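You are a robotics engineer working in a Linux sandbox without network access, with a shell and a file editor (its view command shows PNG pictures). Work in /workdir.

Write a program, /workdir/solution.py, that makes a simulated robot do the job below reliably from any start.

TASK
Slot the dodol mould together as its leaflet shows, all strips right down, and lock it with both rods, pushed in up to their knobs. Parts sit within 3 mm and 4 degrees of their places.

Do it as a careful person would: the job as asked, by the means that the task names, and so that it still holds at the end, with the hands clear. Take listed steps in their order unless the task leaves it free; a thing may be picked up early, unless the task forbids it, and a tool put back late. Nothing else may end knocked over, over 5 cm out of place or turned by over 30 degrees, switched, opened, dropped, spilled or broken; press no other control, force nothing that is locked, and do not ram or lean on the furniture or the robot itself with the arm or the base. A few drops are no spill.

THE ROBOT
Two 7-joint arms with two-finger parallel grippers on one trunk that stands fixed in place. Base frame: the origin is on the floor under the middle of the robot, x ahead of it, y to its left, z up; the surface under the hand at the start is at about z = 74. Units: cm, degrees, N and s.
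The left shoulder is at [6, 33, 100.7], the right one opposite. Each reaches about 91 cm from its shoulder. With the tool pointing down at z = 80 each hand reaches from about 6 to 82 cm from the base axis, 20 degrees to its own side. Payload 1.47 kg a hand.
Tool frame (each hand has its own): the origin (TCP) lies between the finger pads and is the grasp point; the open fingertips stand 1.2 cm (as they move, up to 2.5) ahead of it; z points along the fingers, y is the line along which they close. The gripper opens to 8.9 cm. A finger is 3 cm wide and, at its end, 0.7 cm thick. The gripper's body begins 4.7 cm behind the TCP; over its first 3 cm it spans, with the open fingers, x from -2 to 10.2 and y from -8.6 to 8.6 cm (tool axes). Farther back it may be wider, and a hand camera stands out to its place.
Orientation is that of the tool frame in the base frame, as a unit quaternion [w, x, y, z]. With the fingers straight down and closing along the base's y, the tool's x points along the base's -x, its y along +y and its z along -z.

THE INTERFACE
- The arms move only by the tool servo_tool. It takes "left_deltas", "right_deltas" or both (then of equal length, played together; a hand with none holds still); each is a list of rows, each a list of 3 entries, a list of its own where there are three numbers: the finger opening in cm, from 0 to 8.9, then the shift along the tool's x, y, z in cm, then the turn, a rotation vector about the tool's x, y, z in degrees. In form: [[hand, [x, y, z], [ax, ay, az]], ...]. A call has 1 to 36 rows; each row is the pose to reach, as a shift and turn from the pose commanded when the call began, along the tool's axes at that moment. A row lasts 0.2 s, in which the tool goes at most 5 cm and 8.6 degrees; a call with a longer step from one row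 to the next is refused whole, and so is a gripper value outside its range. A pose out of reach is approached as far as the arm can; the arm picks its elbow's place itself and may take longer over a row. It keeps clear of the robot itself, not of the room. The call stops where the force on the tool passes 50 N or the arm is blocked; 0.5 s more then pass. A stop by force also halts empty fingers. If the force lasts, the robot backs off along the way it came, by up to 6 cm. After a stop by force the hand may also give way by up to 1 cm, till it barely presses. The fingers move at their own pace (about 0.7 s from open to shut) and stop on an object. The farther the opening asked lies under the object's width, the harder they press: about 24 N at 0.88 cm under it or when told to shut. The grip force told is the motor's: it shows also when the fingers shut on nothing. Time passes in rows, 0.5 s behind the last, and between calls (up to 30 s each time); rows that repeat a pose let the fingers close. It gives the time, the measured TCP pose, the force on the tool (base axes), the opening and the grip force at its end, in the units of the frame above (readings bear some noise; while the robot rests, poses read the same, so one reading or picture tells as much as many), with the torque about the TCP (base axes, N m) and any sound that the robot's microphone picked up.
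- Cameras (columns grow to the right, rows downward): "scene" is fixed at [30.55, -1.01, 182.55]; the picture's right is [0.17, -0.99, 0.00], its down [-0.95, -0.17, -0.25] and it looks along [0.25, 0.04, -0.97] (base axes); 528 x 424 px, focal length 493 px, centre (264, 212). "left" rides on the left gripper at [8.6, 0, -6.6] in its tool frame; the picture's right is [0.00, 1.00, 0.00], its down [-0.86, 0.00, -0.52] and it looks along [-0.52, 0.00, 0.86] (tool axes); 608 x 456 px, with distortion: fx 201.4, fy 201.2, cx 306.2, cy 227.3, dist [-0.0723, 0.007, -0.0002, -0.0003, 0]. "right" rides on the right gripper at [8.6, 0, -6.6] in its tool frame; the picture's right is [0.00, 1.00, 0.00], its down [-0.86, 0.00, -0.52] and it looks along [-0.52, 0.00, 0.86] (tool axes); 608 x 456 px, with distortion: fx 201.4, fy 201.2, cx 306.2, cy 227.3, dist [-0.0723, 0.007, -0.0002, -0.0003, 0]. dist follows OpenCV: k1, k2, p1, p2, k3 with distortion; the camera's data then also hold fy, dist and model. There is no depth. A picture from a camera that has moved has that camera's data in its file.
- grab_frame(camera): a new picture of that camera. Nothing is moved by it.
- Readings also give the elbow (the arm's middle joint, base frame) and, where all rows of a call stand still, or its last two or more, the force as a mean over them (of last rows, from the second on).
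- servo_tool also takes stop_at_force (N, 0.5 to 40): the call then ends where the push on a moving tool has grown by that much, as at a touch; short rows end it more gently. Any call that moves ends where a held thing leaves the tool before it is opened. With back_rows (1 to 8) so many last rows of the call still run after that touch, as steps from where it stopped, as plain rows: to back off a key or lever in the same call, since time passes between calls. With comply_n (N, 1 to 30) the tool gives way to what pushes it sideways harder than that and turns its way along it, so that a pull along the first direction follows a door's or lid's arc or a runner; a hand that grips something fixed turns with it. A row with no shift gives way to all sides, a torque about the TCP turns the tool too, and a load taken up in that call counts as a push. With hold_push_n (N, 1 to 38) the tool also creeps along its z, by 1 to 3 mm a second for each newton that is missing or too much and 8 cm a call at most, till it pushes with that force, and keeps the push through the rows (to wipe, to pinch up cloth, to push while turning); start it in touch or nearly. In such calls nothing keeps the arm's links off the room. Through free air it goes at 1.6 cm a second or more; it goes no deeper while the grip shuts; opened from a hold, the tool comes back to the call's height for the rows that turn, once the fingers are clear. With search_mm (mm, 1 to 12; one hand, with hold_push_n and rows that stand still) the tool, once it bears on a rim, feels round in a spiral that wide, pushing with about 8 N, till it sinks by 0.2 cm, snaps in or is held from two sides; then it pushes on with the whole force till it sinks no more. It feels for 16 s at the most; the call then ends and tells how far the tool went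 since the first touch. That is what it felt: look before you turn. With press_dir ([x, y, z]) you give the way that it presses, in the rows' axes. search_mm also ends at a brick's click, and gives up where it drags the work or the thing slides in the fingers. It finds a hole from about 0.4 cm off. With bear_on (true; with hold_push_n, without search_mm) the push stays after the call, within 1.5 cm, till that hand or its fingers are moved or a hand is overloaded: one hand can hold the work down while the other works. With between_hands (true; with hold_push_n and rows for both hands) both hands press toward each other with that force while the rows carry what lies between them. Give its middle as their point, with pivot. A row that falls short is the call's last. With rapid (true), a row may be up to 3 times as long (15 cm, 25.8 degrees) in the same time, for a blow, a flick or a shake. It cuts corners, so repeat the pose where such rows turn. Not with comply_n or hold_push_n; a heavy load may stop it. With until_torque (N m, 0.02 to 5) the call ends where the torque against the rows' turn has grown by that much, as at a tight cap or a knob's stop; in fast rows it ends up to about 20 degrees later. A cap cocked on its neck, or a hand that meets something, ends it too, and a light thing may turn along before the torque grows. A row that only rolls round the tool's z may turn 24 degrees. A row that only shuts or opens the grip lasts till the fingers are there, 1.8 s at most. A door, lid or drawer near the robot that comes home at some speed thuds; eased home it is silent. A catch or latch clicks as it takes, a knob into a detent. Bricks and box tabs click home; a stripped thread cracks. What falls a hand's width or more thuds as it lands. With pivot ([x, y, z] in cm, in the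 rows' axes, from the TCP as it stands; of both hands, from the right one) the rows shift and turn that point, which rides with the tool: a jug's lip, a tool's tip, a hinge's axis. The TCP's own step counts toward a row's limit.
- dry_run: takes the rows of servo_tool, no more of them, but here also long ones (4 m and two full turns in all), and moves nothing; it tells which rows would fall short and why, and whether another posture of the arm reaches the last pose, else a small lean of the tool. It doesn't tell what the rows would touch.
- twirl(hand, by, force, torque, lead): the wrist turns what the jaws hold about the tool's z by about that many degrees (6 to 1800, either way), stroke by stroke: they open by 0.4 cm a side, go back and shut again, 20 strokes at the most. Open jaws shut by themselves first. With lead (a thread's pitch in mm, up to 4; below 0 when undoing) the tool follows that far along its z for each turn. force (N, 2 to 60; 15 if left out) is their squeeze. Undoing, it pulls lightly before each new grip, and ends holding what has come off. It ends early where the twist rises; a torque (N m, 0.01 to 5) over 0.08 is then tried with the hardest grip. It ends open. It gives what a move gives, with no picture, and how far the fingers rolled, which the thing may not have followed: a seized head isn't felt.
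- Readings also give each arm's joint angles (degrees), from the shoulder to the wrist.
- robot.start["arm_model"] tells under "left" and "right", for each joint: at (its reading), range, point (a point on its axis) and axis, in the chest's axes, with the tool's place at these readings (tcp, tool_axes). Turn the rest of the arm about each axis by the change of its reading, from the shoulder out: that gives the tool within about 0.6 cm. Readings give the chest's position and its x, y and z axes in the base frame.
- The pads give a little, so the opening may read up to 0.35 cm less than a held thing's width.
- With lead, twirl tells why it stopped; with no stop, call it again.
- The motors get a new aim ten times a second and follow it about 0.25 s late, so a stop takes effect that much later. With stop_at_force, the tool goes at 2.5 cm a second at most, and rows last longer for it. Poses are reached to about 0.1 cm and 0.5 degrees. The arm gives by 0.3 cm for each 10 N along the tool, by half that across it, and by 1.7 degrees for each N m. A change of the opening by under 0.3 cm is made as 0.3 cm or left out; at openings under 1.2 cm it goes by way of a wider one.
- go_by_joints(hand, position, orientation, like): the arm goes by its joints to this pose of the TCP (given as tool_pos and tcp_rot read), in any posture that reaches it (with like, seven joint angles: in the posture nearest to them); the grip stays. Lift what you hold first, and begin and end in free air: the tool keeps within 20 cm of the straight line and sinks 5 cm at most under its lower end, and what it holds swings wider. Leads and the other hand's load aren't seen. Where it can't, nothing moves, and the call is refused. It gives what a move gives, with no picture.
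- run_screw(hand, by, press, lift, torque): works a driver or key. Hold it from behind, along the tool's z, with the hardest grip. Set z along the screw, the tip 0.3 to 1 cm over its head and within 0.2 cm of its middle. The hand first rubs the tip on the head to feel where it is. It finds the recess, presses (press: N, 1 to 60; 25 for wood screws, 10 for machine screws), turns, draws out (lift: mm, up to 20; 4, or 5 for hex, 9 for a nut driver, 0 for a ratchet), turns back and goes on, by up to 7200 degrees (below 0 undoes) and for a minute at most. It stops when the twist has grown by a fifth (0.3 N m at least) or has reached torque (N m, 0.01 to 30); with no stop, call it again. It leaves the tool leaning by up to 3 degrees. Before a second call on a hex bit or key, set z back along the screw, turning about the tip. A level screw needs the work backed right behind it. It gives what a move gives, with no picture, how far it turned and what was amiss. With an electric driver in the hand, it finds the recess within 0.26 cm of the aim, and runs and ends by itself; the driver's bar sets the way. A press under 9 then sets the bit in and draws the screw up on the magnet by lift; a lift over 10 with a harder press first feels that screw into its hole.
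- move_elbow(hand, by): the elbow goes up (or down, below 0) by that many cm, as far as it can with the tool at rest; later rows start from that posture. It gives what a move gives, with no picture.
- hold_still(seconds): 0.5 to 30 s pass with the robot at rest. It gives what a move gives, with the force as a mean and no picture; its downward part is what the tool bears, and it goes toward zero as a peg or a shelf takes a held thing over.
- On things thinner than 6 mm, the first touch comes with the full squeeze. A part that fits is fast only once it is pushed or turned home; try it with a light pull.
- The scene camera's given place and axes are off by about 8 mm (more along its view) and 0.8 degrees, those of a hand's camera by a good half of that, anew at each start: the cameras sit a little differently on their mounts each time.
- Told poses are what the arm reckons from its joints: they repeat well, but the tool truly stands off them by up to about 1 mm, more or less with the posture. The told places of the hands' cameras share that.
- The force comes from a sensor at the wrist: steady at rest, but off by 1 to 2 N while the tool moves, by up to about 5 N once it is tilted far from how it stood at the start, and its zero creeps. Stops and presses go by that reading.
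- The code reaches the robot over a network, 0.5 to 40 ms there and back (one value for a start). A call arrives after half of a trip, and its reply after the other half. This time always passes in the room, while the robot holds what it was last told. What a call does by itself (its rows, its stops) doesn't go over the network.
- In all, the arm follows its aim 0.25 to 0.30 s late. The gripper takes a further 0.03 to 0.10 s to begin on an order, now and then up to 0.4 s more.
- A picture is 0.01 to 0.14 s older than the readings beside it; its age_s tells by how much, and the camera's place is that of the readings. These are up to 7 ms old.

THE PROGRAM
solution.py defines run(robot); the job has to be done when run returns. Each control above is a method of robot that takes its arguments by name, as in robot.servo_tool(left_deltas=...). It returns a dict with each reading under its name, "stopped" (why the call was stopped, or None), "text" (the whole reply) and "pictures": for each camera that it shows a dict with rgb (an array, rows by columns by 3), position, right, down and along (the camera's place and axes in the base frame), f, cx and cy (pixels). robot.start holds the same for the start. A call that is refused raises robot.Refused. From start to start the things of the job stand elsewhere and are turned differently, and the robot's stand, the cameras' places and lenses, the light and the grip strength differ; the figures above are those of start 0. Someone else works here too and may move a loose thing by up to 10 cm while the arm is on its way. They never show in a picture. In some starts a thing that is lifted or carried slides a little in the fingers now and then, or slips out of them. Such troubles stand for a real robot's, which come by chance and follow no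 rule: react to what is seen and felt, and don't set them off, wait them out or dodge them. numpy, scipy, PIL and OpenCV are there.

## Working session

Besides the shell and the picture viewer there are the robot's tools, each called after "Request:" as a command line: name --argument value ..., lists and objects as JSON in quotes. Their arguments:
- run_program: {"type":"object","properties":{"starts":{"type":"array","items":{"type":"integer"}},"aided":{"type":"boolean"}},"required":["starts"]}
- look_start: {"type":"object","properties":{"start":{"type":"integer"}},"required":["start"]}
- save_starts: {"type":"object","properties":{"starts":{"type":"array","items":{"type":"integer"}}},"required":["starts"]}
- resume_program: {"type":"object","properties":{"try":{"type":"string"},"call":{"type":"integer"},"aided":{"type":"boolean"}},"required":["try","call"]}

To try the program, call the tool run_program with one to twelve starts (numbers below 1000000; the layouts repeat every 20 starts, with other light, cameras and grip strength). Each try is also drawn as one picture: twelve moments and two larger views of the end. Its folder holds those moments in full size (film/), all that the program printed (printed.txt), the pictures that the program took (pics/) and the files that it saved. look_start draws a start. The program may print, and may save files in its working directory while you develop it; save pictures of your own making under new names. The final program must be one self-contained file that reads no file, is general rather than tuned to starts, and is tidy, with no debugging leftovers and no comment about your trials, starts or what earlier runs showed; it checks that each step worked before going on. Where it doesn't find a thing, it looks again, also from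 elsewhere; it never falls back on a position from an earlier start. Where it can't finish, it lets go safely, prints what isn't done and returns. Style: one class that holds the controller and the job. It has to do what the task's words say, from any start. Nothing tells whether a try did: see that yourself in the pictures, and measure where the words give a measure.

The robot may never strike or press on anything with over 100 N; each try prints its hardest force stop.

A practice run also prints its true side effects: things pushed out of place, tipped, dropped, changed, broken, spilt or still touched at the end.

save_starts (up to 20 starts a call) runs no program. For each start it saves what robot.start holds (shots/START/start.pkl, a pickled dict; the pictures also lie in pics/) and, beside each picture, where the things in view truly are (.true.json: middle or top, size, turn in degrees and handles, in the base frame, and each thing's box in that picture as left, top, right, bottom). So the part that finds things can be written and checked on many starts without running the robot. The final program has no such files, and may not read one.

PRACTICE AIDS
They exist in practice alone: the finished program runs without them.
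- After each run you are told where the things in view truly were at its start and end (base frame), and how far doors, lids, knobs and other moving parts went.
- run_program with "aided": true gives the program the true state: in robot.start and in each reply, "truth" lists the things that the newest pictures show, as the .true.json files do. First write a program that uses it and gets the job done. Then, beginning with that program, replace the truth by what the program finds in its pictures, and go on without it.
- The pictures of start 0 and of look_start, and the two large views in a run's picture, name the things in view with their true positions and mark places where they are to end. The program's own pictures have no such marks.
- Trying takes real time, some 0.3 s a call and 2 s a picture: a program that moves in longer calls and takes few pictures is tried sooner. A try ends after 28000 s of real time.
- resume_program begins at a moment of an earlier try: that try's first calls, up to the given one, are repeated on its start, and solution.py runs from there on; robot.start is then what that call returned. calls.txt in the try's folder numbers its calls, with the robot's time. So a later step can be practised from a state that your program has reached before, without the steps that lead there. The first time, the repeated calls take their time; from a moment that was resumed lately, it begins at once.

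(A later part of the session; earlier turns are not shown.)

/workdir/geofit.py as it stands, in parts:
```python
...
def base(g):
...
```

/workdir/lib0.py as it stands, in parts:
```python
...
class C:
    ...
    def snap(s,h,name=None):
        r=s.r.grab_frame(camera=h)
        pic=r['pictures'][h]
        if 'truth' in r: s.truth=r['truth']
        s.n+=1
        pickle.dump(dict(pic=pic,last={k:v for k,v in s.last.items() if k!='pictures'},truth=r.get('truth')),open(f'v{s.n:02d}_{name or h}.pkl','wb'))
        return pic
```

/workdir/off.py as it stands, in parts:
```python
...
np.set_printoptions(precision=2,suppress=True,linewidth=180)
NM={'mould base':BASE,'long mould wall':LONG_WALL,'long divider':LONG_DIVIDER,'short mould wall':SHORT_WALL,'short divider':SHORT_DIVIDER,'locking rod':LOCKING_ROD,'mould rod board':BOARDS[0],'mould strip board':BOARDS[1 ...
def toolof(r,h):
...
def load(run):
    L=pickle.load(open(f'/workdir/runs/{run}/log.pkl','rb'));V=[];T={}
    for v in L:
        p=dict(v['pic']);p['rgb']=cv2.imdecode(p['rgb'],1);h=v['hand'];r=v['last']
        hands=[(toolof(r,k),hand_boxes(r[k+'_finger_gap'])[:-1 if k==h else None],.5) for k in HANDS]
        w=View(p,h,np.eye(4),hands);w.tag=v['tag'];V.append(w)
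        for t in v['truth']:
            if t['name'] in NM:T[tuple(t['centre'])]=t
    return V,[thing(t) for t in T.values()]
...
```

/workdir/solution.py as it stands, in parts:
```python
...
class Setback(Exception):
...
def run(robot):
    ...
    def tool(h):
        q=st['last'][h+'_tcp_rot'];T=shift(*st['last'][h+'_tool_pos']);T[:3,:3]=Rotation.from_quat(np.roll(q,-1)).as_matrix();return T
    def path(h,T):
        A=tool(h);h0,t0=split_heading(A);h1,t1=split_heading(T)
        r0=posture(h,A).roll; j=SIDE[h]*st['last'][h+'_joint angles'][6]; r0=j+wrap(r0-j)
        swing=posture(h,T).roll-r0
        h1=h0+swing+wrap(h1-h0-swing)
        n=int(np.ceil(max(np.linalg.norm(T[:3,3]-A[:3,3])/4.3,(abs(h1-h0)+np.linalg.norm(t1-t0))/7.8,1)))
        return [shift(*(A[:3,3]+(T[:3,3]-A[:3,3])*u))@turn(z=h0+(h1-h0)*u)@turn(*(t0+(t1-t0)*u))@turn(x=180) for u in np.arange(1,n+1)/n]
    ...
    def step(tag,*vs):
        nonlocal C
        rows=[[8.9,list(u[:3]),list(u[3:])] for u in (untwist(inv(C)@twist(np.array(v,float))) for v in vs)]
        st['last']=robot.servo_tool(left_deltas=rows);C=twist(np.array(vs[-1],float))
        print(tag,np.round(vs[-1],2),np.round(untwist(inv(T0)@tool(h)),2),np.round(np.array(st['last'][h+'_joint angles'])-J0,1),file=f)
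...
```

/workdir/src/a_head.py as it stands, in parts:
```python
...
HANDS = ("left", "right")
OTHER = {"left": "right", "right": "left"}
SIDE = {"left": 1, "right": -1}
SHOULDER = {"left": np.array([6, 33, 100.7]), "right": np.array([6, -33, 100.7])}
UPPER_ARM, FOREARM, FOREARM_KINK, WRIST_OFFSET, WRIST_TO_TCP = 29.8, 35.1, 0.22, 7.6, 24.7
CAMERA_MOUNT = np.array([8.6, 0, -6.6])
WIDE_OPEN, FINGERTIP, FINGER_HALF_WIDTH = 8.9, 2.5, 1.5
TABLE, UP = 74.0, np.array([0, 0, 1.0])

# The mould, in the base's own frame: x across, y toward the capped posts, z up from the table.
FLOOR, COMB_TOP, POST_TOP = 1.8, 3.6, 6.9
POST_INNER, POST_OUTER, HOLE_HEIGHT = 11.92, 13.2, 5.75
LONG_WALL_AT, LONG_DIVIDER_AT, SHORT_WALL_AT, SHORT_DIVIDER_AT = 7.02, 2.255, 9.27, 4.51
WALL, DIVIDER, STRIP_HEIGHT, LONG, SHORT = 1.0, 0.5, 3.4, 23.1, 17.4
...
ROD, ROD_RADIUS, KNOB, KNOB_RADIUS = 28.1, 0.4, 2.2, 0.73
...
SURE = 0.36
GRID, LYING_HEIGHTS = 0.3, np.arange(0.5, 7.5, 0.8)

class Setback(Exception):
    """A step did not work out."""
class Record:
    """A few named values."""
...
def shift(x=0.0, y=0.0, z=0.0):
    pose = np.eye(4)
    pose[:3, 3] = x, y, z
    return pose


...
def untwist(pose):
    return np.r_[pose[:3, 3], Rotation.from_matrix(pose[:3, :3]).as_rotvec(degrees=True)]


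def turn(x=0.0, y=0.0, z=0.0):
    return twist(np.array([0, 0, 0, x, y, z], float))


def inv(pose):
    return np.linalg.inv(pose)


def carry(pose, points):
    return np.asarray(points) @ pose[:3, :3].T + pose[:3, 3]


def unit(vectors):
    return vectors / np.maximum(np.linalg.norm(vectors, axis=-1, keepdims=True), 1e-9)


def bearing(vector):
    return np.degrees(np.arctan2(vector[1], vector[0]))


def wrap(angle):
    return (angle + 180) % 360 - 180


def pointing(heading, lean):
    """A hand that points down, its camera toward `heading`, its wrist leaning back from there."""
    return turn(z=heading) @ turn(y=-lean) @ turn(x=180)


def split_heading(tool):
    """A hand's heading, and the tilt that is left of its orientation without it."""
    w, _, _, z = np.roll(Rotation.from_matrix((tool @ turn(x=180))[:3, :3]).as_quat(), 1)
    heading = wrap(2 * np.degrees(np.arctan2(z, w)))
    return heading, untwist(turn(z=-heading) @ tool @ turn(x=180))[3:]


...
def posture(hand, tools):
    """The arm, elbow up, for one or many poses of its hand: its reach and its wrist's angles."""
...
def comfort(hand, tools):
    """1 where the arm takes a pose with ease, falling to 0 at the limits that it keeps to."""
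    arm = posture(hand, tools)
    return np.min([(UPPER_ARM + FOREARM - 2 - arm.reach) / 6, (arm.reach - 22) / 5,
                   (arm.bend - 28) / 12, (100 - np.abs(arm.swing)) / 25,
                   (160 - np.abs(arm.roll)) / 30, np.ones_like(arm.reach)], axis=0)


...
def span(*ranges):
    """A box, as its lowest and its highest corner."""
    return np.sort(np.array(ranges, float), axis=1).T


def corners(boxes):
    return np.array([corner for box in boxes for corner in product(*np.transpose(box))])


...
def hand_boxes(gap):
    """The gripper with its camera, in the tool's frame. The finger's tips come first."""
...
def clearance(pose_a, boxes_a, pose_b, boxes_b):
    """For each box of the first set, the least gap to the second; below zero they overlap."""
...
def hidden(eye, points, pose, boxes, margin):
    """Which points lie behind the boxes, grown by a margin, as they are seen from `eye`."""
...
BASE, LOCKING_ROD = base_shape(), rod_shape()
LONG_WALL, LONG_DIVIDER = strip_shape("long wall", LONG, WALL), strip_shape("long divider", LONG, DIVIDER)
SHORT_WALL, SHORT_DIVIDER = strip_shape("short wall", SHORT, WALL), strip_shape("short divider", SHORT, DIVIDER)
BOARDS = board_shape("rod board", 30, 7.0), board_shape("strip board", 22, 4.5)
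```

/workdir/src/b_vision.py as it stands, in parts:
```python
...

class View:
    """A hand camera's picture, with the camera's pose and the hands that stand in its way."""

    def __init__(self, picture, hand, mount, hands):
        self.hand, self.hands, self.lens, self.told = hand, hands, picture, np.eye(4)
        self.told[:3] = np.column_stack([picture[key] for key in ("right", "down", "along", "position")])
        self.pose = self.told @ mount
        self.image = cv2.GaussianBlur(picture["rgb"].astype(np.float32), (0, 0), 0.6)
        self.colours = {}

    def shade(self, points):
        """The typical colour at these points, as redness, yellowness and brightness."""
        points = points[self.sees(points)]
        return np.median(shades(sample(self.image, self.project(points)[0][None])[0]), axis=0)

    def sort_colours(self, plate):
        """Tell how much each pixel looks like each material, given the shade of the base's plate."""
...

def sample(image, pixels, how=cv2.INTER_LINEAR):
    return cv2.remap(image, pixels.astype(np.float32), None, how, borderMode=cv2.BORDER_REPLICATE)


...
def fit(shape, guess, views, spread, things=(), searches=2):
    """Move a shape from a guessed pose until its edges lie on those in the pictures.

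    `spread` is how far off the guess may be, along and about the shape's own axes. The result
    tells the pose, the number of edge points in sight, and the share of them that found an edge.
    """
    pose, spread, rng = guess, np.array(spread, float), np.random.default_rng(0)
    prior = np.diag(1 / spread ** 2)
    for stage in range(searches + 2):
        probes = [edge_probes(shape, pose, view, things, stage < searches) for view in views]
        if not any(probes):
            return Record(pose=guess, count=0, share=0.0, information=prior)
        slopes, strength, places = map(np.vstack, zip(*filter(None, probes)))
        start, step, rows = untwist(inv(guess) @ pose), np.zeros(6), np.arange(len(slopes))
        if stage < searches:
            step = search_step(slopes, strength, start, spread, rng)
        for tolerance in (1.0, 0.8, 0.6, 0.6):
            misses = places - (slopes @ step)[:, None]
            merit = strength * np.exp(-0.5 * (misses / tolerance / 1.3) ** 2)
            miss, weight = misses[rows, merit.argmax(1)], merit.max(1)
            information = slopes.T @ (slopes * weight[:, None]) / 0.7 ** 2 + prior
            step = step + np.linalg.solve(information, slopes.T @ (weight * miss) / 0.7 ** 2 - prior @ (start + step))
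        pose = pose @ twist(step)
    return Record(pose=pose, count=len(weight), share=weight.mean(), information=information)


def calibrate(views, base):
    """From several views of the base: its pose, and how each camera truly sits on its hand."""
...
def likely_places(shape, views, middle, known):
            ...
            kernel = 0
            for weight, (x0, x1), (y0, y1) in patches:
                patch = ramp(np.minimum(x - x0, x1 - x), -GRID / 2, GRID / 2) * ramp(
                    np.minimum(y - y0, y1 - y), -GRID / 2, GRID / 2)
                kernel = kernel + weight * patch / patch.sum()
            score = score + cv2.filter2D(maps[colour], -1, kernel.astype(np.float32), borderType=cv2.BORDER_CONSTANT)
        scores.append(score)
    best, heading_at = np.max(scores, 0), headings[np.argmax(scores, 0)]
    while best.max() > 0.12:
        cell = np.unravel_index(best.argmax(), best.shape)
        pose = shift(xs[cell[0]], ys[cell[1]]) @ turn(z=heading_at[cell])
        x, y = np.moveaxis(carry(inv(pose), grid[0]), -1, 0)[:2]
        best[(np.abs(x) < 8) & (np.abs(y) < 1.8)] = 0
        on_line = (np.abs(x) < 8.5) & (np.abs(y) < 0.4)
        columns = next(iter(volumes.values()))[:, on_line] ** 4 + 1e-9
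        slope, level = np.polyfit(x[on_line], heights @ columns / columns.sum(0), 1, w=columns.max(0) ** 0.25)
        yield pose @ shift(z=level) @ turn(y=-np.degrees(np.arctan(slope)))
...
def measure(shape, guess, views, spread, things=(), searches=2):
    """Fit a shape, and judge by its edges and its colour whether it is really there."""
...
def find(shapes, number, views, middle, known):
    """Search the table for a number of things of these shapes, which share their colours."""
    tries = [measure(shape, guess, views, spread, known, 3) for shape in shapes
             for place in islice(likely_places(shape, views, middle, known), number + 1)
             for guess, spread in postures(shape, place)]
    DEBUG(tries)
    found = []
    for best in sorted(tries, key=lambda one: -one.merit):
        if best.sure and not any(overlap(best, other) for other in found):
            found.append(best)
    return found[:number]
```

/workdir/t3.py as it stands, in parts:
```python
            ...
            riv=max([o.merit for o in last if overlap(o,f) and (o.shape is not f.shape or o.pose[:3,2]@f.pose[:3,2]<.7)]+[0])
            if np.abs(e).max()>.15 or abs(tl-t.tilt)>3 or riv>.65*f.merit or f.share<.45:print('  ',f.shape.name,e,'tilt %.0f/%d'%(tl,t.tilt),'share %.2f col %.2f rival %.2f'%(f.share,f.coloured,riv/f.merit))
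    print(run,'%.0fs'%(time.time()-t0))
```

View /workdir/tmp/m.png

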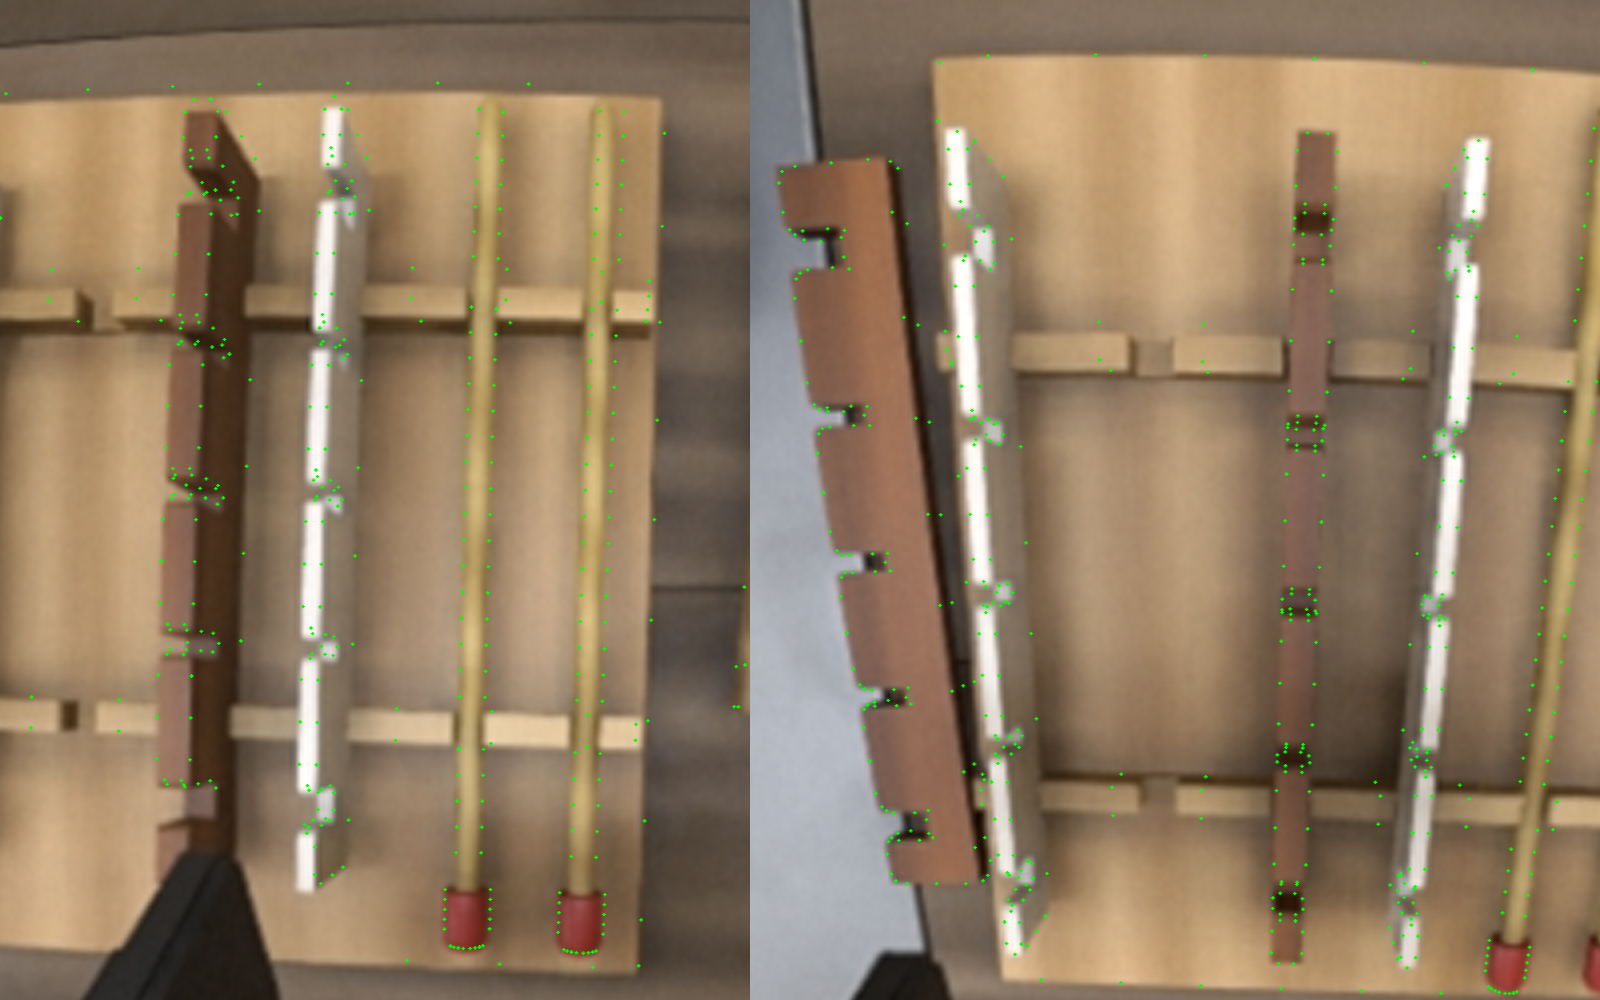

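```bash
cd /workdir
cat > src/c_plan.py <<'E'


# ---------------------------------------------------------------- planning

def ways_to_grip(shape):
    """A hand's poses in a part's frame, the best first, with the width that each one spans."""
    rod = shape is LOCKING_ROD
    if rod:
        sides = [(roll, 0, 2 * ROD_RADIUS, (0.9, 0.5, 0.25)) for roll in range(0, 360, 20)]
        spots = [0, 3, -3, 5, -5, 9.5, -9.5]
    else:
        sides = [(roll, STRIP_HEIGHT / 2, shape.width, (1.9, 1.5, 1.1)) for roll in (0, 180)]
        sides += [(roll, shape.width / 2, STRIP_HEIGHT, (shape.width + 0.7, shape.width - 0.1, 0.3))
                  for roll in (90, 270)]
        spots = [x for x in np.arange(-4, 5) * (LONG_WALL_AT + LONG_DIVIDER_AT) / 4
                 if abs(x) < shape.length / 2 - FINGER_HALF_WIDTH]
    ways = []
    for (roll, surface, width, depths), heading, lean in product(sides, (0, 180), (0, 12, 24, 36, 48, -15)):
        hand, rolled = pointing(heading, lean) @ shift(z=-FINGERTIP), turn(x=roll)
        ahead, sine = np.cos(np.radians(heading)), np.sin(np.radians(abs(lean)))
        for (rank, depth), x in product(enumerate(depths), spots):
            if lean == 0 or depth > FINGER_HALF_WIDTH * sine:
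                tip = x + ahead * (depth + FINGER_HALF_WIDTH * sine) * np.tan(np.radians(lean)) / 2
                ways.append((abs(x) / 7 + abs(lean) / 50 + rank / 2, width,
                             rolled @ shift(tip, 0, surface - depth) @ hand))
        if rod and heading == 0 and 0 <= lean <= 36:
            tip = KNOB - ROD / 2 - 0.3 - FINGER_HALF_WIDTH * np.cos(np.radians(lean))
            ways.append((2 + lean / 50, 2 * KNOB_RADIUS, rolled @ shift(tip, 0, -1.0) @ hand))
    costs, widths, grips = map(np.array, zip(*sorted(ways, key=lambda way: way[0])))
    return Record(costs=costs, widths=widths, grips=grips)


def seats():
    """Each part's shape and its pose on the base, in the leaflet's order."""
    middle = FLOOR + STRIP_HEIGHT / 2
    lengthways = [(LONG_WALL, LONG_WALL_AT), (LONG_WALL, -LONG_WALL_AT),
                  (LONG_DIVIDER, LONG_DIVIDER_AT), (LONG_DIVIDER, -LONG_DIVIDER_AT)]
    crossways = [(SHORT_WALL, SHORT_WALL_AT), (SHORT_WALL, -SHORT_WALL_AT), (SHORT_DIVIDER, SHORT_DIVIDER_AT),
                 (SHORT_DIVIDER, 0), (SHORT_DIVIDER, -SHORT_DIVIDER_AT)]
    places = [(shape, shift(x, 0, middle) @ turn(z=90)) for shape, x in lengthways]
    places += [(shape, shift(0, y, middle)) for shape, y in crossways]
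    places += [(LOCKING_ROD, shift(x, ROD / 2 - KNOB - POST_OUTER, HOLE_HEIGHT) @ turn(z=90))
               for x in (LONG_WALL_AT, -LONG_WALL_AT)]
    return [Record(shape=shape, seat=seat, pose=None) for shape, seat in places]


def alike(shape):
    """The turns that leave a part looking the same."""
    if shape is LOCKING_ROD:
        return np.array([turn(x=angle) for angle in range(0, 360, 10)])
    return np.array([turn(), turn(z=180)])


def way_in(shape):
    """Where a part starts on its way into its seat, as a shift in the seat's frame."""
    return shift(x=KNOB - ROD - 1.5) if shape is LOCKING_ROD else shift(z=POST_TOP - FLOOR + 0.8)


def ends(shape):
    return np.array([[-shape.length / 2, 0, 0], [shape.length / 2, 0, 0]])


def upright(tools):
    """The angle between the fingers of a hand and straight down."""
    return np.degrees(np.arccos(np.clip(-tools[..., 2, 2], -1, 1)))


def arm_balls(hand, tool):
    """The middles of balls that cover an arm from its gripper to its elbow."""
    arm = posture(hand, tool)
    return np.vstack([carry(tool, [[0, 0, -18], [0, 0, -WRIST_TO_TCP]]), np.linspace(arm.wrist, arm.elbow, 4)])


def arm_gap(hand, tool, other_tool):
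    """The gap between the two arms, their grippers left out."""
    mine, others = arm_balls(hand, tool), arm_balls(OTHER[hand], other_tool)
    return np.linalg.norm(mine[:, None] - others, axis=2).min() - 2 * ARM_RADIUS


def glide(start, goal, swing=None, bulge=(0, 0, 0), stride=4.2):
    """Even steps from one pose to another. The heading turns the way that is nearest to `swing`."""
    (heading, tilt), (last_heading, last_tilt) = split_heading(start), split_heading(goal)
    change = (swing or 0) + wrap(last_heading - heading - (swing or 0))
    way = goal[:3, 3] - start[:3, 3]
    count = int(max((np.linalg.norm(way) + 4 * np.linalg.norm(bulge)) / stride,
                    (abs(change) + np.linalg.norm(last_tilt - tilt)) / 7.8)) + 1
    return [shift(*(start[:3, 3] + u * way + 4 * u * (1 - u) * np.array(bulge))) @ turn(z=heading + u * change)
            @ turn(*(tilt + u * (last_tilt - tilt))) @ turn(x=180) for u in np.arange(1, count + 1) / count]


def patch(pose, half_x, half_y, height):
    """A grid of points on a level rectangle."""
    return carry(pose, list(product(np.linspace(-half_x, half_x, 15), np.linspace(-half_y, half_y, 15), [height])))
E
cat > src/d_job.py <<'E'


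class MouldAssembly:
    """The robot's controller and the job."""

    def __init__(self, robot):
        self.robot, self.reading = robot, robot.start
        self.aim = {hand: self.tool(hand) for hand in HANDS}
        self.opening = dict.fromkeys(HANDS, WIDE_OPEN)
        self.held = dict.fromkeys(HANDS)
        self.mount = dict.fromkeys(HANDS, np.eye(4))
        self.camera = {hand: inv(self.tool(hand)) @ camera_pose(robot.start["pictures"][hand]) for hand in HANDS}
        self.plate, self.base, self.backdrop = {}, None, None
        self.seats, self.loose, self.boards = seats(), [], []
        self.ways = {shape: ways_to_grip(shape) for shape in {seat.shape for seat in self.seats}}

    # ------------------------------------------------------------ moving

    def tool(self, hand):
        pose = shift(*self.reading[hand + "_tool_pos"])
        pose[:3, :3] = Rotation.from_quat(np.roll(self.reading[hand + "_tcp_rot"], -1)).as_matrix()
        return pose

    def gap(self, hand):
        return self.reading[hand + "_finger_gap"]

    def play(self, hand, path, **options):
        """Run a hand through a list of poses. Tells whether it was stopped on the way."""
        for first in range(0, len(path), 21):
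            poses = path[first:first + 21]
            steps = [untwist(inv(self.aim[hand]) @ pose).tolist() for pose in poses]
            rows = [[float(self.opening[hand]), step[:3], step[3:]] for step in steps]
            self.reading = self.robot.servo_tool(**{hand + "_deltas": rows}, **options)
            lag = untwist(inv(poses[-1]) @ self.tool(hand))
            astray = self.reading["stopped"] or np.linalg.norm(lag[:3]) > 0.5 or np.linalg.norm(lag[3:]) > 1.5
            self.aim[hand] = self.tool(hand) if astray else poses[-1]
            if astray: log('   astray', hand, lag, self.reading["stopped"], self.reading[hand + "_joint angles"], self.gap(hand))  #DEV
            self.check_loads()
            if self.reading["stopped"]:
                return True
        return False

    def check_loads(self):
        for hand, load in self.held.items():
            if load and self.gap(hand) < max(load.gap - 0.5, 0.6 * load.gap - 0.05):
                self.held[hand] = None
                raise Setback(f"a {load.shape.name} slipped out of the fingers")

    def go(self, hand, goal):
        """Move straight to a pose nearby."""
        if self.play(hand, glide(self.aim[hand], goal, stride=2.5) + [goal]):
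            raise Setback(f"the {hand} hand was stopped: {self.reading['stopped']}")

    def feel(self, hand, goal, force):
        """Move straight toward a pose until something is touched. Tells whether it was."""
        return self.play(hand, glide(self.aim[hand], goal, stride=0.3), stop_at_force=force)

    def set_fingers(self, hand, opening):
        self.opening[hand] = opening
        self.play(hand, [self.aim[hand]] * 2)

    def solids(self, hand, tool):
        """The boxes of a hand and of what it holds, for the hand in a given pose."""
        load = self.held[hand]
        if load:
            return [(tool, hand_boxes(load.gap)), (tool @ load.place, load.shape.boxes)]
        return [(tool, hand_boxes(self.opening[hand]))]

    def lowest(self, hand, tool):
        return min(carry(pose, corners(boxes))[:, 2].min() for pose, boxes in self.solids(hand, tool))

    def room(self, hand, tool):
        """The least gap from a hand in this pose to the other arm and to what stands behind the work."""
        other = OTHER[hand]
        others = self.solids(other, self.tool(other)) + ([(np.eye(4), self.backdrop)] if self.base else [])
        return min(arm_gap(hand, tool, self.tool(other)),
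                   *(clearance(*mine, *theirs).min() for mine in self.solids(hand, tool) for theirs in others))

    def route(self, hand, goal):
        """A path up, over everything on the table and down again, or None if there is no room."""
        start = self.aim[hand]
        roll = SIDE[hand] * self.reading[hand + "_joint angles"][6]
        swing = posture(hand, goal).roll - roll
        over_start, over_goal = (shift(z=max(SAFE_HEIGHT - self.lowest(hand, pose), 0)) @ pose for pose in (start, goal))
        needed = min(1.5, self.room(hand, start) - 0.3, self.room(hand, goal) - 0.3)
        for back, aside in product((0, 8, 16), (0, 10)):
            across = glide(over_start, over_goal, swing, (-back, SIDE[hand] * aside, 0))
            sag = max(SAFE_HEIGHT - 1 - self.lowest(hand, pose) for pose in across)
            if sag > 0:
                across = glide(over_start, over_goal, swing, (-back, SIDE[hand] * aside, 1.5 * sag))
            path = glide(start, over_start, stride=2.5) + across + glide(over_goal, goal, stride=2.5)
            if all(self.room(hand, pose) > needed for pose in path):
                return path
        return None

    def travel(self, hand, goal):
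        """Bring a hand to a pose anywhere, with the other one making way if it must."""
        other = OTHER[hand]
        for attempt in range(3):
            path = self.route(hand, goal) if self.held[other] or self.room(hand, goal) > 1.5 else None
            if not path and not self.held[other]:
                self.follow(other, self.route(other, self.rest(other)))
                path = self.route(hand, goal)
            self.follow(hand, path)
            lag = untwist(inv(goal) @ self.tool(hand))
            if np.linalg.norm(lag[:3]) < 0.5 and np.linalg.norm(lag[3:]) < 1.5:
                return
            if attempt:
                self.unwind(hand)
        raise Setback(f"the {hand} arm did not reach its pose")

    def follow(self, hand, path):
        if not path:
            raise Setback(f"there is no room for the {hand} arm to move")
        if self.play(hand, path + [path[-1]]):
            raise Setback(f"the {hand} arm was stopped: {self.reading['stopped']}")

    def rest(self, hand):
        return shift(42, SIDE[hand] * 38, 103) @ pointing(0, 10)

    def unwind(self, hand):
        """Bring an arm that has wound itself up back to its plain posture."""
        log('UNWIND', hand, self.reading[hand + "_joint angles"])  #DEV
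        self.play(hand, glide(self.aim[hand], shift(z=max(104 - self.aim[hand][2, 3], 0)) @ self.aim[hand]))
        rest = self.rest(hand)
        try:
            self.reading = self.robot.go_by_joints(
                hand=hand, position=rest[:3, 3].tolist(), like=[0, -30, 0, 140, 0, 65, 0],
                orientation=np.roll(Rotation.from_matrix(rest[:3, :3]).as_quat(), 1).tolist())
        except self.robot.Refused as refusal:
            raise Setback(f"the {hand} arm is stuck") from refusal
        self.aim[hand] = self.tool(hand)

    # ------------------------------------------------------------ looking

    def placed(self):
        return [seat for seat in self.seats if seat.pose is not None]

    def things(self, but=None):
        """Everything on the table whose place is known."""
        return [thing for thing in [self.base] + self.placed() + self.loose + self.boards if thing is not but]

    def snap(self, hand):
        picture = self.robot.grab_frame(camera=hand)["pictures"][hand]
        margin = 0.15 if self.plate else 0.7
        hands = [(self.tool(hand), hand_boxes(self.gap(hand))[:-1], margin),
                 (self.tool(OTHER[hand]), hand_boxes(self.gap(OTHER[hand])), margin + 0.2)]
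        view = View(picture, hand, self.mount[hand], hands)
        if self.plate:
            view.sort_colours(self.plate[hand])
        keep(self, view)  #DEV
        return view

    def vantage(self, hand, points, eyes, worth, like=None):
        """A hand's pose that puts its camera at one of the eyes, with all the points in sight."""
        turns = np.array([pointing(heading, lean) for heading in range(0, 360, 15) for lean in (0, 15, 30, 45)])
        tools = np.repeat(turns[None], len(eyes), 0)
        tools[..., :3, 3] = np.asarray(eyes)[:, None] - turns[:, :3, :3] @ self.camera[hand][:3, 3]
        cameras = tools @ self.camera[hand]
        rays = (points - cameras[..., None, :3, 3]) @ cameras[..., :3, :3]
        x, y = np.moveaxis(rays[..., :2] / np.maximum(rays[..., 2:], 0.1), -1, 0)
        framed = (np.abs(x) < 1.35) & (y > -1.0) & (y < np.where(np.abs(x) < 0.3, 0.6, 0.1))
        like = self.aim[hand] if like is None else like
        turning = np.arccos(np.clip((np.einsum("nij,ij->n", turns[:, :3, :3], like[:3, :3]) - 1) / 2, -1, 1))
        ease = comfort(hand, tools)
        merits = np.reshape(worth, (-1, 1)) + 2 * framed.mean(-1) + 0.2 * ease - 0.15 * turning
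        order = np.argsort(-np.where(ease > 0, merits, -99), axis=None)[:min(np.sum(ease > 0), 2500)]
        blockers = self.solids(OTHER[hand], self.tool(OTHER[hand]))[:1] * bool(self.held[OTHER[hand]])
        best, best_merit = None, -99
        for tool, eye, merit in zip(*(a[order] for a in (
                tools.reshape(-1, 4, 4), cameras[..., :3, 3].reshape(-1, 3), merits.ravel()))):
            if merit <= best_merit:
                break
            merit -= sum(2 * hidden(eye, points, pose, boxes, 0.3).mean() for pose, boxes in blockers)
            if merit > best_merit and self.lowest(hand, tool) > SAFE_HEIGHT - 0.5 and self.has_room(hand, tool):
                best, best_merit = tool, merit
        if best is None:
            raise Setback(f"the {hand} hand has nowhere to look from")
        return best

    def has_room(self, hand, tool):
        if self.held[OTHER[hand]]:
            return self.room(hand, tool) > 2.5
        return clearance(tool, hand_boxes(WIDE_OPEN), np.eye(4), self.backdrop).min() > 1

    def look(self, hand, points, eye, like=None):
        """Take a picture of some points from a place, or from as near to it as the arm gets."""
        offsets = np.array(list(product((0, -4, -8, -14, 4), (0, 5, -5, 10, -10), (0, 4))))
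        self.opening[hand] = WIDE_OPEN
        self.travel(hand, self.vantage(hand, points, eye + offsets, -np.linalg.norm(offsets, axis=1) / 20, like))
        return self.snap(hand)

    def watch(self, hand, points, across):
        """Take a picture of some points from close by, looking along a direction as well as can be."""
        middle = points.mean(0)
        eyes = np.array([middle + distance * (turn(z=around) @ turn(y=-up))[:3, 0] for around in range(0, 360, 20)
                         for up in (25, 35, 45, 60, 80) for distance in (13, 17, 22, 28)])
        rays = points - eyes[:, None]
        worth = np.mean(np.abs(unit(rays) @ across) * 20 / np.linalg.norm(rays, axis=2), axis=1)
        self.opening[hand] = WIDE_OPEN
        self.travel(hand, self.vantage(hand, points, eyes, worth))
        return self.snap(hand)

    def move_base(self, pose):
        self.base.pose = pose
        for seat in self.placed():
            seat.pose = pose @ seat.seat

    def follow_base(self, views, things=()):
        """Measure the base afresh, and put each view in its exact place against it."""
        around = self.placed() + list(things)
        found = measure(BASE, self.base.pose, views, [0.5, 0.5, 0.02, 0.02, 0.02, 1], around)
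        log('   base', found.count, '%.2f' % found.share, untwist(inv(self.base.pose) @ found.pose))  #DEV
        if not found.sure:
            raise Setback("the base is not where it was")
        self.move_base(found.pose)
        for view in views:
            own = measure(BASE, found.pose, [view], [0.08, 0.08, 0.08, 0.15, 0.15, 0.15], around, 1)
            log('    view', view.hand, own.count, '%.2f' % own.share, untwist(inv(found.pose) @ own.pose))  #DEV
            if own.sure:
                view.pose = found.pose @ inv(own.pose) @ view.pose

    def find_base(self):
        """Find the base, and use it to calibrate the hands' cameras."""
        middle, views = np.array([62, 0, TABLE]), []
        for ahead, aside, hand in product((44, 54, 36), (22, 36), HANDS):
            self.travel(hand, shift(ahead, SIDE[hand] * aside, 101) @ pointing(0, 22))
            views.append(self.snap(hand))
            views[-1].sort_colours(views[-1].shade(patch(shift(*middle), 20, 45, 0)) + PLATE_OVER_TABLE)
            found = find([BASE], 1, views[-1:], middle, [])
            if found:
                break
        else:
            raise Setback("the base was not found")
        self.base = Record(shape=BASE, pose=shift(*found[0].pose[:2, 3], TABLE) @ turn(z=bearing(found[0].pose[:, 0])))
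        if self.base.pose[0, 0] < 0:
            self.base.pose = self.base.pose @ turn(z=180)
        middle = self.base.pose[:3, 3]
        self.backdrop = middle + np.array([span((18, 60), (-90, 90), (0, 8)), span((21, 60), (-90, 90), (0, 30))])
        outline = carry(self.base.pose, list(product((-8, 8), (-12, 12), [4])))
        for hand in HANDS:
            outward = bearing(middle - SHOULDER[hand])
            for roll, lean, eye in ((-70, 15, (-3, 6, 24)), (0, 30, (-6, 0, 22)), (70, 15, (0, -3, 24))):
                views.append(self.look(hand, outline, middle + np.multiply(eye, [1, SIDE[hand], 1]),
                                       pointing(outward + SIDE[hand] * roll, lean)))
        pose, self.mount = calibrate(views, self.base.pose)
        for view in views:
            view.pose = view.told @ self.mount[view.hand]
        self.plate = {hand: np.median([view.shade(patch(pose, 8, 8, FLOOR)) for view in views[-6:] if view.hand == hand], 0)
                      for hand in HANDS}
        self.base.pose = pose
        log('calibrated', untwist(pose), [untwist(m) for m in self.mount.values()])  #DEV

    def survey(self, step=0):
        """Look over the whole table, and find all that is not yet in its seat."""
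        middle, views = self.base.pose[:3, 3], []
        for hand in HANDS:
            for aside, ahead in ((8, 3), (22, -7), (35, 3), (49, -5)):
                spot = shift(*middle) @ shift(step * (-1) ** step * 2, SIDE[hand] * (aside + 3 * step))
                views.append(self.look(hand, carry(spot, list(product((-13, 12), (-8, 8), [2]))),
                                       carry(spot, [ahead, 0, 26 + step]), pointing(0, 20)))
        found = measure(BASE, self.base.pose, views, [0.5, 0.5, 0.02, 0.02, 0.02, 1], self.placed())
        for found in [found] if found.sure else find([BASE], 1, views, middle, []):
            turned = found.pose[:3, 0] @ self.base.pose[:3, 0] < 0
            self.move_base(found.pose @ turn(z=180 * turned))
        self.loose, self.boards = [], []
        for shapes in ([LONG_WALL, SHORT_WALL], [LONG_DIVIDER, SHORT_DIVIDER], [LOCKING_ROD]):
            number = sum(seat.shape in shapes and seat.pose is None for seat in self.seats)
            self.loose += find(shapes, number, views, middle, self.things()) if number else []
        for board in BOARDS:
            self.boards += find([board], 1, views, middle, self.things())
        for part in self.loose:
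            part.pose = fit(part.shape, part.pose, views, [0.3, 0.3, 0.3, 8, 1, 1], self.things(but=part)).pose
        report(self, 'survey', self.things())  #DEV
        return views

    def run(self):
        self.find_base()
        self.survey()


def run(robot):
    MouldAssembly(robot).run()
E
cat > src/z_dev.py <<'E'


# ---- development hooks
import pickle, time
np.set_printoptions(precision=2, suppress=True, linewidth=200)
_LOG = open('log.txt', 'w'); _VIEWS = []; _JOB = []
NM = {'mould base': BASE, 'long mould wall': LONG_WALL, 'long divider': LONG_DIVIDER, 'short mould wall': SHORT_WALL,
      'short divider': SHORT_DIVIDER, 'locking rod': LOCKING_ROD, 'mould rod board': BOARDS[0], 'mould strip board': BOARDS[1]}
def log(*a):
    print('%5.1f' % (_JOB[0].reading['time_s'] if _JOB else 0), *a, file=_LOG, flush=True)
def DEBUG(tries): pass
def keep(job, view):
    p = dict(view.lens); p['rgb'] = cv2.imencode('.png', p['rgb'])[1]
    _VIEWS.append(dict(hand=view.hand, pic=p, hands=view.hands, mount=job.mount[view.hand], plate=job.plate.get(view.hand),
                       things=[(t.shape.name, t.pose) for t in job.things()] if job.base else [], time=job.reading['time_s'],
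                       held={h: (l.shape.name, job.tool(h) @ l.place) for h, l in job.held.items() if l}, truth=job.robot.truth))
    log('  pic', len(_VIEWS) - 1, view.hand, np.round(job.reading[view.hand + '_joint angles']).astype(int))
def report(job, tag, things):
    for t in things:
        c = [(np.linalg.norm(t.pose[:2, 3] - x['centre'][:2]), x) for x in job.robot.seen.values() if NM[x['name']] is t.shape]
        x = min(c, key=lambda a: a[0])[1] if c else None
        e = t.pose[:3, 3] - x['centre'] if x else np.zeros(3); tl = np.degrees(np.arccos(np.clip(t.pose[2, 2], -1, 1)))
        if t.shape.colour is None: e[2] = 0
        bad = x and (np.abs(e).max() > .17 or t.shape is not LOCKING_ROD and abs(tl - x['tilt']) > 3)
        log(' ', tag, t.shape.name, t.pose[:3, 3], 'yaw %.1f tilt %.0f' % (bearing(t.pose[:, 0]), tl), 'share %.2f' % getattr(t, 'share', 0), ('BAD %s tilt %s' % (e, x['tilt'])) if bad else '')
class Spy:
    def __init__(self, robot): self.robot = robot; self.start = robot.start; self.Refused = robot.Refused; self.truth = None; self.seen = {}
    def __getattr__(self, name):
        def call(**kw):
            r = getattr(self.robot, name)(**kw)
            if name == 'grab_frame' and 'truth' in r:
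                self.truth = r['truth']; self.seen.update({tuple(t['centre']): t for t in r['truth'] if t['name'] in NM})
            return r
        return call
def run(robot):
    job = MouldAssembly(Spy(robot)); _JOB.append(job); t0 = time.process_time()
    try: job.run()
    finally:
        log('cpu %.0f' % (time.process_time() - t0)); pickle.dump(_VIEWS, open('views.pkl', 'wb'))
E
cat > build.sh <<'E'
#!/bin/sh
cd /workdir
if [ "$1" = final ]; then cat src/[a-y]_*.py | grep -v '#DEV$' > solution.py; else cat src/*.py > solution.py; fi
python3 -m py_compile solution.py && wc -l solution.py
E
chmod +x build.sh
python3 - <<'E'
s=open('src/b_vision.py').read()
s=s.replace('''class View:''','''def camera_pose(picture):
    pose = np.eye(4)
    pose[:3] = np.column_stack([picture[key] for key in ("right", "down", "along", "position")])
    return pose


class View:''')
s=s.replace('''        self.hand, self.hands, self.lens, self.told = hand, hands, picture, np.eye(4)
        self.told[:3] = np.column_stack([picture[key] for key in ("right", "down", "along", "position")])
''','''        self.hand, self.hands, self.lens, self.told = hand, hands, picture, camera_pose(picture)
''')
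s=s.replace("    DEBUG(tries)\n","    DEBUG(tries)  #DEV\n").replace("while best.max() > 0.12","while best.max() > 0.15")
s=s.replace("for thing in","for thing in").replace("def sample(image, pixels, how=cv2.INTER_LINEAR):\n","def sample(image, pixels, how=cv2.INTER_LINEAR):\n")
open('src/b_vision.py','w').write(s)
s=open('src/a_head.py').read()
s=s.replace("CAMERA_MOUNT = np.array([8.6, 0, -6.6])\n","ARM_RADIUS = 6.5\n")
s=s.replace("TABLE, UP = 74.0, np.array([0, 0, 1.0])\n","TABLE, SAFE_HEIGHT, UP = 74.0, 83.0, np.array([0, 0, 1.0])\n")
s=s.replace("GRID, LYING","PLATE_OVER_TABLE = np.array([0.02, 0.1, 0.35])\nGRID, LYING")
open('src/a_head.py','w').write(s)
E
./build.sh
```

```text
1039 solution.py
```

Request:
run_program --starts '[11,17]' --aided true

```text
start 11: the program crashed; ended at 33 s after 15 calls; force stops 0; side effects: none; picture: runs/009_start11/film.png
truly, at the start (base frame, cm): mould base middle [49.2, 8.8, 77.5], turned -86.0 degrees; long divider middle [44.2, 48.7, 76.9], turned 0.0 degrees; long mould wall middle [46.4, 52.1, 75.7], turned 3.0 degrees; long mould wall middle [44.3, 39.7, 76.9], turned 0.0 degrees; long divider middle [44.3, 35.7, 76.9], turned 0.0 degrees; short divider middle [44.9, -13.5, 76.9], turned 11.0 degrees; short mould wall middle [45.8, -18.0, 76.9], turned 11.0 degrees; short divider middle [46.7, -22.5, 76.9], turned 11.0 degrees; short mould wall middle [33.9, -25.6, 74.5], turned -78.0 degrees; short divider middle [48.5, -31.5, 76.9], turned 11.0 degrees; locking rod middle [44.4, 31.4, 75.6], turned -180.0 degrees; locking rod middle [44.4, 27.7, 75.6], turned -180.0 degrees; mould rod board middle [44.3, 38.2, 75.1], turned -89.0 degrees; mould strip board middle [46.7, -22.5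, 75.1], turned -79.0 degrees; mould leaflet middle [82.2, 7.8, 87.3], turned -74.0 degrees
truly, at the end (base frame, cm): mould base middle [49.2, 8.8, 77.5], turned -86.0 degrees; long divider middle [44.2, 48.7, 76.9], turned 0.0 degrees; long mould wall middle [46.4, 52.1, 75.7], turned 3.0 degrees; long mould wall middle [44.3, 39.7, 76.9], turned 0.0 degrees; long divider middle [44.3, 35.7, 76.9], turned 0.0 degrees; short divider middle [44.9, -13.5, 76.9], turned 11.0 degrees; short mould wall middle [45.8, -18.0, 76.9], turned 11.0 degrees; short divider middle [46.7, -22.5, 76.9], turned 11.0 degrees; short mould wall middle [33.9, -25.6, 74.5], turned -78.0 degrees; short divider middle [48.5, -31.5, 76.9], turned 11.0 degrees; locking rod middle [44.4, 31.4, 75.6], turned -180.0 degrees; locking rod middle [44.4, 27.7, 75.6], turned -180.0 degrees; mould rod board middle [44.3, 38.2, 75.1], turned -89.0 degrees; mould strip board middle [46.7, -22.5, 75.1], turned -79.0 degrees
Traceback (most recent call last):
  File "solution.py", line 1037, in run
    try: job.run()
         ~~~~~~~^^
  File "solution.py", line 995, in run
    self.find_base()
    ~~~~~~~~~~~~~~^^
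  File "solution.py", line 961, in find_base
    views.append(self.look(hand, outline, middle + np.multiply(eye, [1, SIDE[hand], 1]),
                 ~~~~~~~~~^^^^^^^^^^^^^^^^^^^^^^^^^^^^^^^^^^^^^^^^^^^^^^^^^^^^^^^^^^^^^^
  File "solution.py", line 907, in look
    self.travel(hand, self.vantage(hand, points, eye + offsets, -np.linalg.norm(offsets, axis=1) / 20, like))
    ~~~~~~~~~~~^^^^^^^^^^^^^^^^^^^^^^^^^^^^^^^^^^^^^^^^^^^^^^^^^^^^^^^^^^^^^^^^^^^^^^^^^^^^^^^^^^^^^^^^^^^^^^
  File "solution.py", line 827, in travel
    raise Setback(f"the {hand} arm did not reach its pose")
<run_path>.Setback: the left arm did not reach its pose

start 17: the program ran to its end; ended at 62 s after 33 calls; force stops 0; side effects: none; picture: runs/009_start17/film.png
truly, at the start (base frame, cm): mould base middle [68.7, 8.1, 77.5], turned -85.0 degrees; long divider middle [69.0, 47.9, 76.9], turned 0.0 degrees; long mould wall middle [69.0, 43.4, 76.9], turned 0.0 degrees; long mould wall middle [69.0, 38.9, 76.9], turned 0.0 degrees; long divider middle [69.0, 34.9, 76.9], turned 0.0 degrees; short divider middle [67.6, -13.2, 76.9], turned 1.0 degrees; short mould wall middle [67.7, -17.8, 76.9], turned 1.0 degrees; short divider middle [67.7, -22.4, 76.9], turned 1.0 degrees; short mould wall middle [67.8, -27.0, 76.9], turned 1.0 degrees; short divider middle [67.8, -31.6, 76.9], turned 1.0 degrees; locking rod middle [69.1, 30.6, 75.6], turned -180.0 degrees; locking rod middle [69.1, 26.9, 75.6], turned -180.0 degrees; mould strip board middle [67.7, -22.4, 75.1], turned -89.0 degrees
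truly, at the end (base frame, cm): mould base middle [68.7, 8.1, 77.5], turned -85.0 degrees; long divider middle [69.0, 47.9, 76.9], turned 0.0 degrees; long mould wall middle [69.0, 43.4, 76.9], turned 0.0 degrees; long mould wall middle [69.0, 38.9, 76.9], turned 0.0 degrees; long divider middle [69.0, 34.9, 76.9], turned 0.0 degrees; short divider middle [67.6, -13.2, 76.9], turned 1.0 degrees; short mould wall middle [67.7, -17.8, 76.9], turned 1.0 degrees; short divider middle [67.7, -22.4, 76.9], turned 1.0 degrees; short mould wall middle [67.8, -27.0, 76.9], turned 1.0 degrees; short divider middle [67.8, -31.6, 76.9], turned 1.0 degrees; locking rod middle [69.1, 30.6, 75.6], turned -180.0 degrees; locking rod middle [69.1, 26.9, 75.6], turned -180.0 degrees; mould strip board middle [67.7, -22.4, 75.1], turned -89.0 degrees; mould rod board middle [69.0, 37.4, 75.1], turned -90.0 degrees; stirrer pan middle [88.0, -51.5, 77.6], turned -90.0 degrees; blue syrup pan middle [89.0, 68.0, 77.7], turned 0.0 degrees
```

```bash
cd /workdir && cat runs/009_start11/log.txt | cut -c1-200; cat runs/009_start17/log.txt | cut -c1-200
```

```text
  7.1   pic 0 left [ 27 -32  -7 146 -15  46  29]
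 12.8   pic 1 left [ 117  -34 -103  122   -5   59 -104]
 14.8   pic 2 left [ 131  -28 -106  121  -16   58 -102]
 21.2    astray left [ 0.57 -0.53  0.38 -7.25 -1.19 12.93] None [92.1, 12.0, -48.6, 127.2, -29.4, 40.8, 96.7] 8.87
 22.2    astray left [ 0.55 -0.53  0.36 -7.02 -1.16 12.5 ] None [92.1, 12.2, -48.5, 126.9, -29.2, 41.1, 97.0] 8.87
 22.2 UNWIND left [92.1, 12.2, -48.5, 126.9, -29.2, 41.1, 97.0]
 23.0    astray left [-7.72 -0.   14.04  0.    0.    0.  ] None [92.1, 12.2, -48.5, 127.0, -29.2, 41.1, 97.0] 8.87
 28.8    astray left [ 2.65 -2.8  -0.2  -2.17 -2.2   4.33] None [-10.3, 10.2, 56.4, 124.9, -44.9, 56.8, 113.7] 8.87
 28.8 UNWIND left [-10.3, 10.2, 56.4, 124.9, -44.9, 56.8, 113.7]
 29.6    astray left [-6.67  0.03 12.71  0.06 -0.11 -0.09] None [-10.4, 10.0, 56.5, 124.9, -44.6, 56.8, 113.4] 8.87
 32.7 cpu 1
  7.1   pic 0 left [  5 -32  13 146   0  44  17]
 12.7   pic 1 left [   7   51   -6   57   31   87 -123]
 17.5   pic 2 left [ 61  22 -38 107  11  42  20]
 19.9   pic 3 left [ 72  46 -50  92  10  42  60]
 28.2   pic 4 right [ 62  42 -56  90  70  65 -90]
 31.4   pic 5 right [ 83  57 -72  82  56  65  -6]
 34.2   pic 6 right [ 79  78 -80  56  49  72  59]
 34.2 calibrated [68.64  8.07 74.04 -0.04  0.06  5.08] [array([ 0.12, -0.06,  0.18, -0.44, -0.21, -0.04]), array([-0.16,  0.64,  0.8 , -0.19, -0.01,  0.21])]
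 41.8   pic 7 left [ 145  -39 -115  100  -50   56   48]
 44.6   pic 8 left [ 137  -16 -120  123  -58   48  100]
 47.4   pic 9 left [ 113  -37 -112  105  -43   50   17]
 50.3   pic 10 left [  89  -64 -100   95  -40   59  -55]
 53.7   pic 11 right [ 73  54 -66  80  48  62   7]
 56.2   pic 12 right [101  60 -84 116  50  45  28]
 58.7   pic 13 right [ 65  39 -71 106  47  52 -23]
 61.5   pic 14 right [  32   24  -58  115   62   57 -104]
 61.5   survey base [68.64  8.09 74.11] yaw 5.1 tilt 0 share 0.00 
 61.5   survey long wall [68.98 43.34 76.97] yaw 0.1 tilt 0 share 0.59 
 61.5   survey long wall [68.99 38.83 76.99] yaw -0.0 tilt 0 share 0.58 
 61.5   survey short wall [ 67.75 -17.82  76.99] yaw 0.5 tilt 1 share 0.53 
 61.5   survey short wall [ 67.83 -27.05  76.96] yaw 0.4 tilt 0 share 0.57 
 61.5   survey long divider [69.01 34.85 77.03] yaw 0.0 tilt 0 share 0.64 
 61.5   survey long divider [68.97 47.84 76.99] yaw 0.1 tilt 1 share 0.62 
 61.5   survey short divider [ 67.87 -31.66  76.95] yaw 0.4 tilt 0 share 0.60 
 61.5   survey short divider [ 67.68 -13.26  77.02] yaw 0.6 tilt 1 share 0.56 
 61.5   survey short divider [ 67.79 -22.06  76.87] yaw 0.4 tilt 11 share 0.44 BAD [ 0.09  0.34 -0.03] tilt 0
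 61.5   survey rod [69.1  30.64 75.71] yaw 0.3 tilt 0 share 0.50 
 61.5   survey rod [69.11 26.75 75.83] yaw -0.3 tilt 0 share 0.49 BAD [ 0.01 -0.15  0.23] tilt 0
 61.5   survey rod board [69.04 37.35 74.15] yaw 0.1 tilt 0 share 0.41 
 61.5 cpu 22
```

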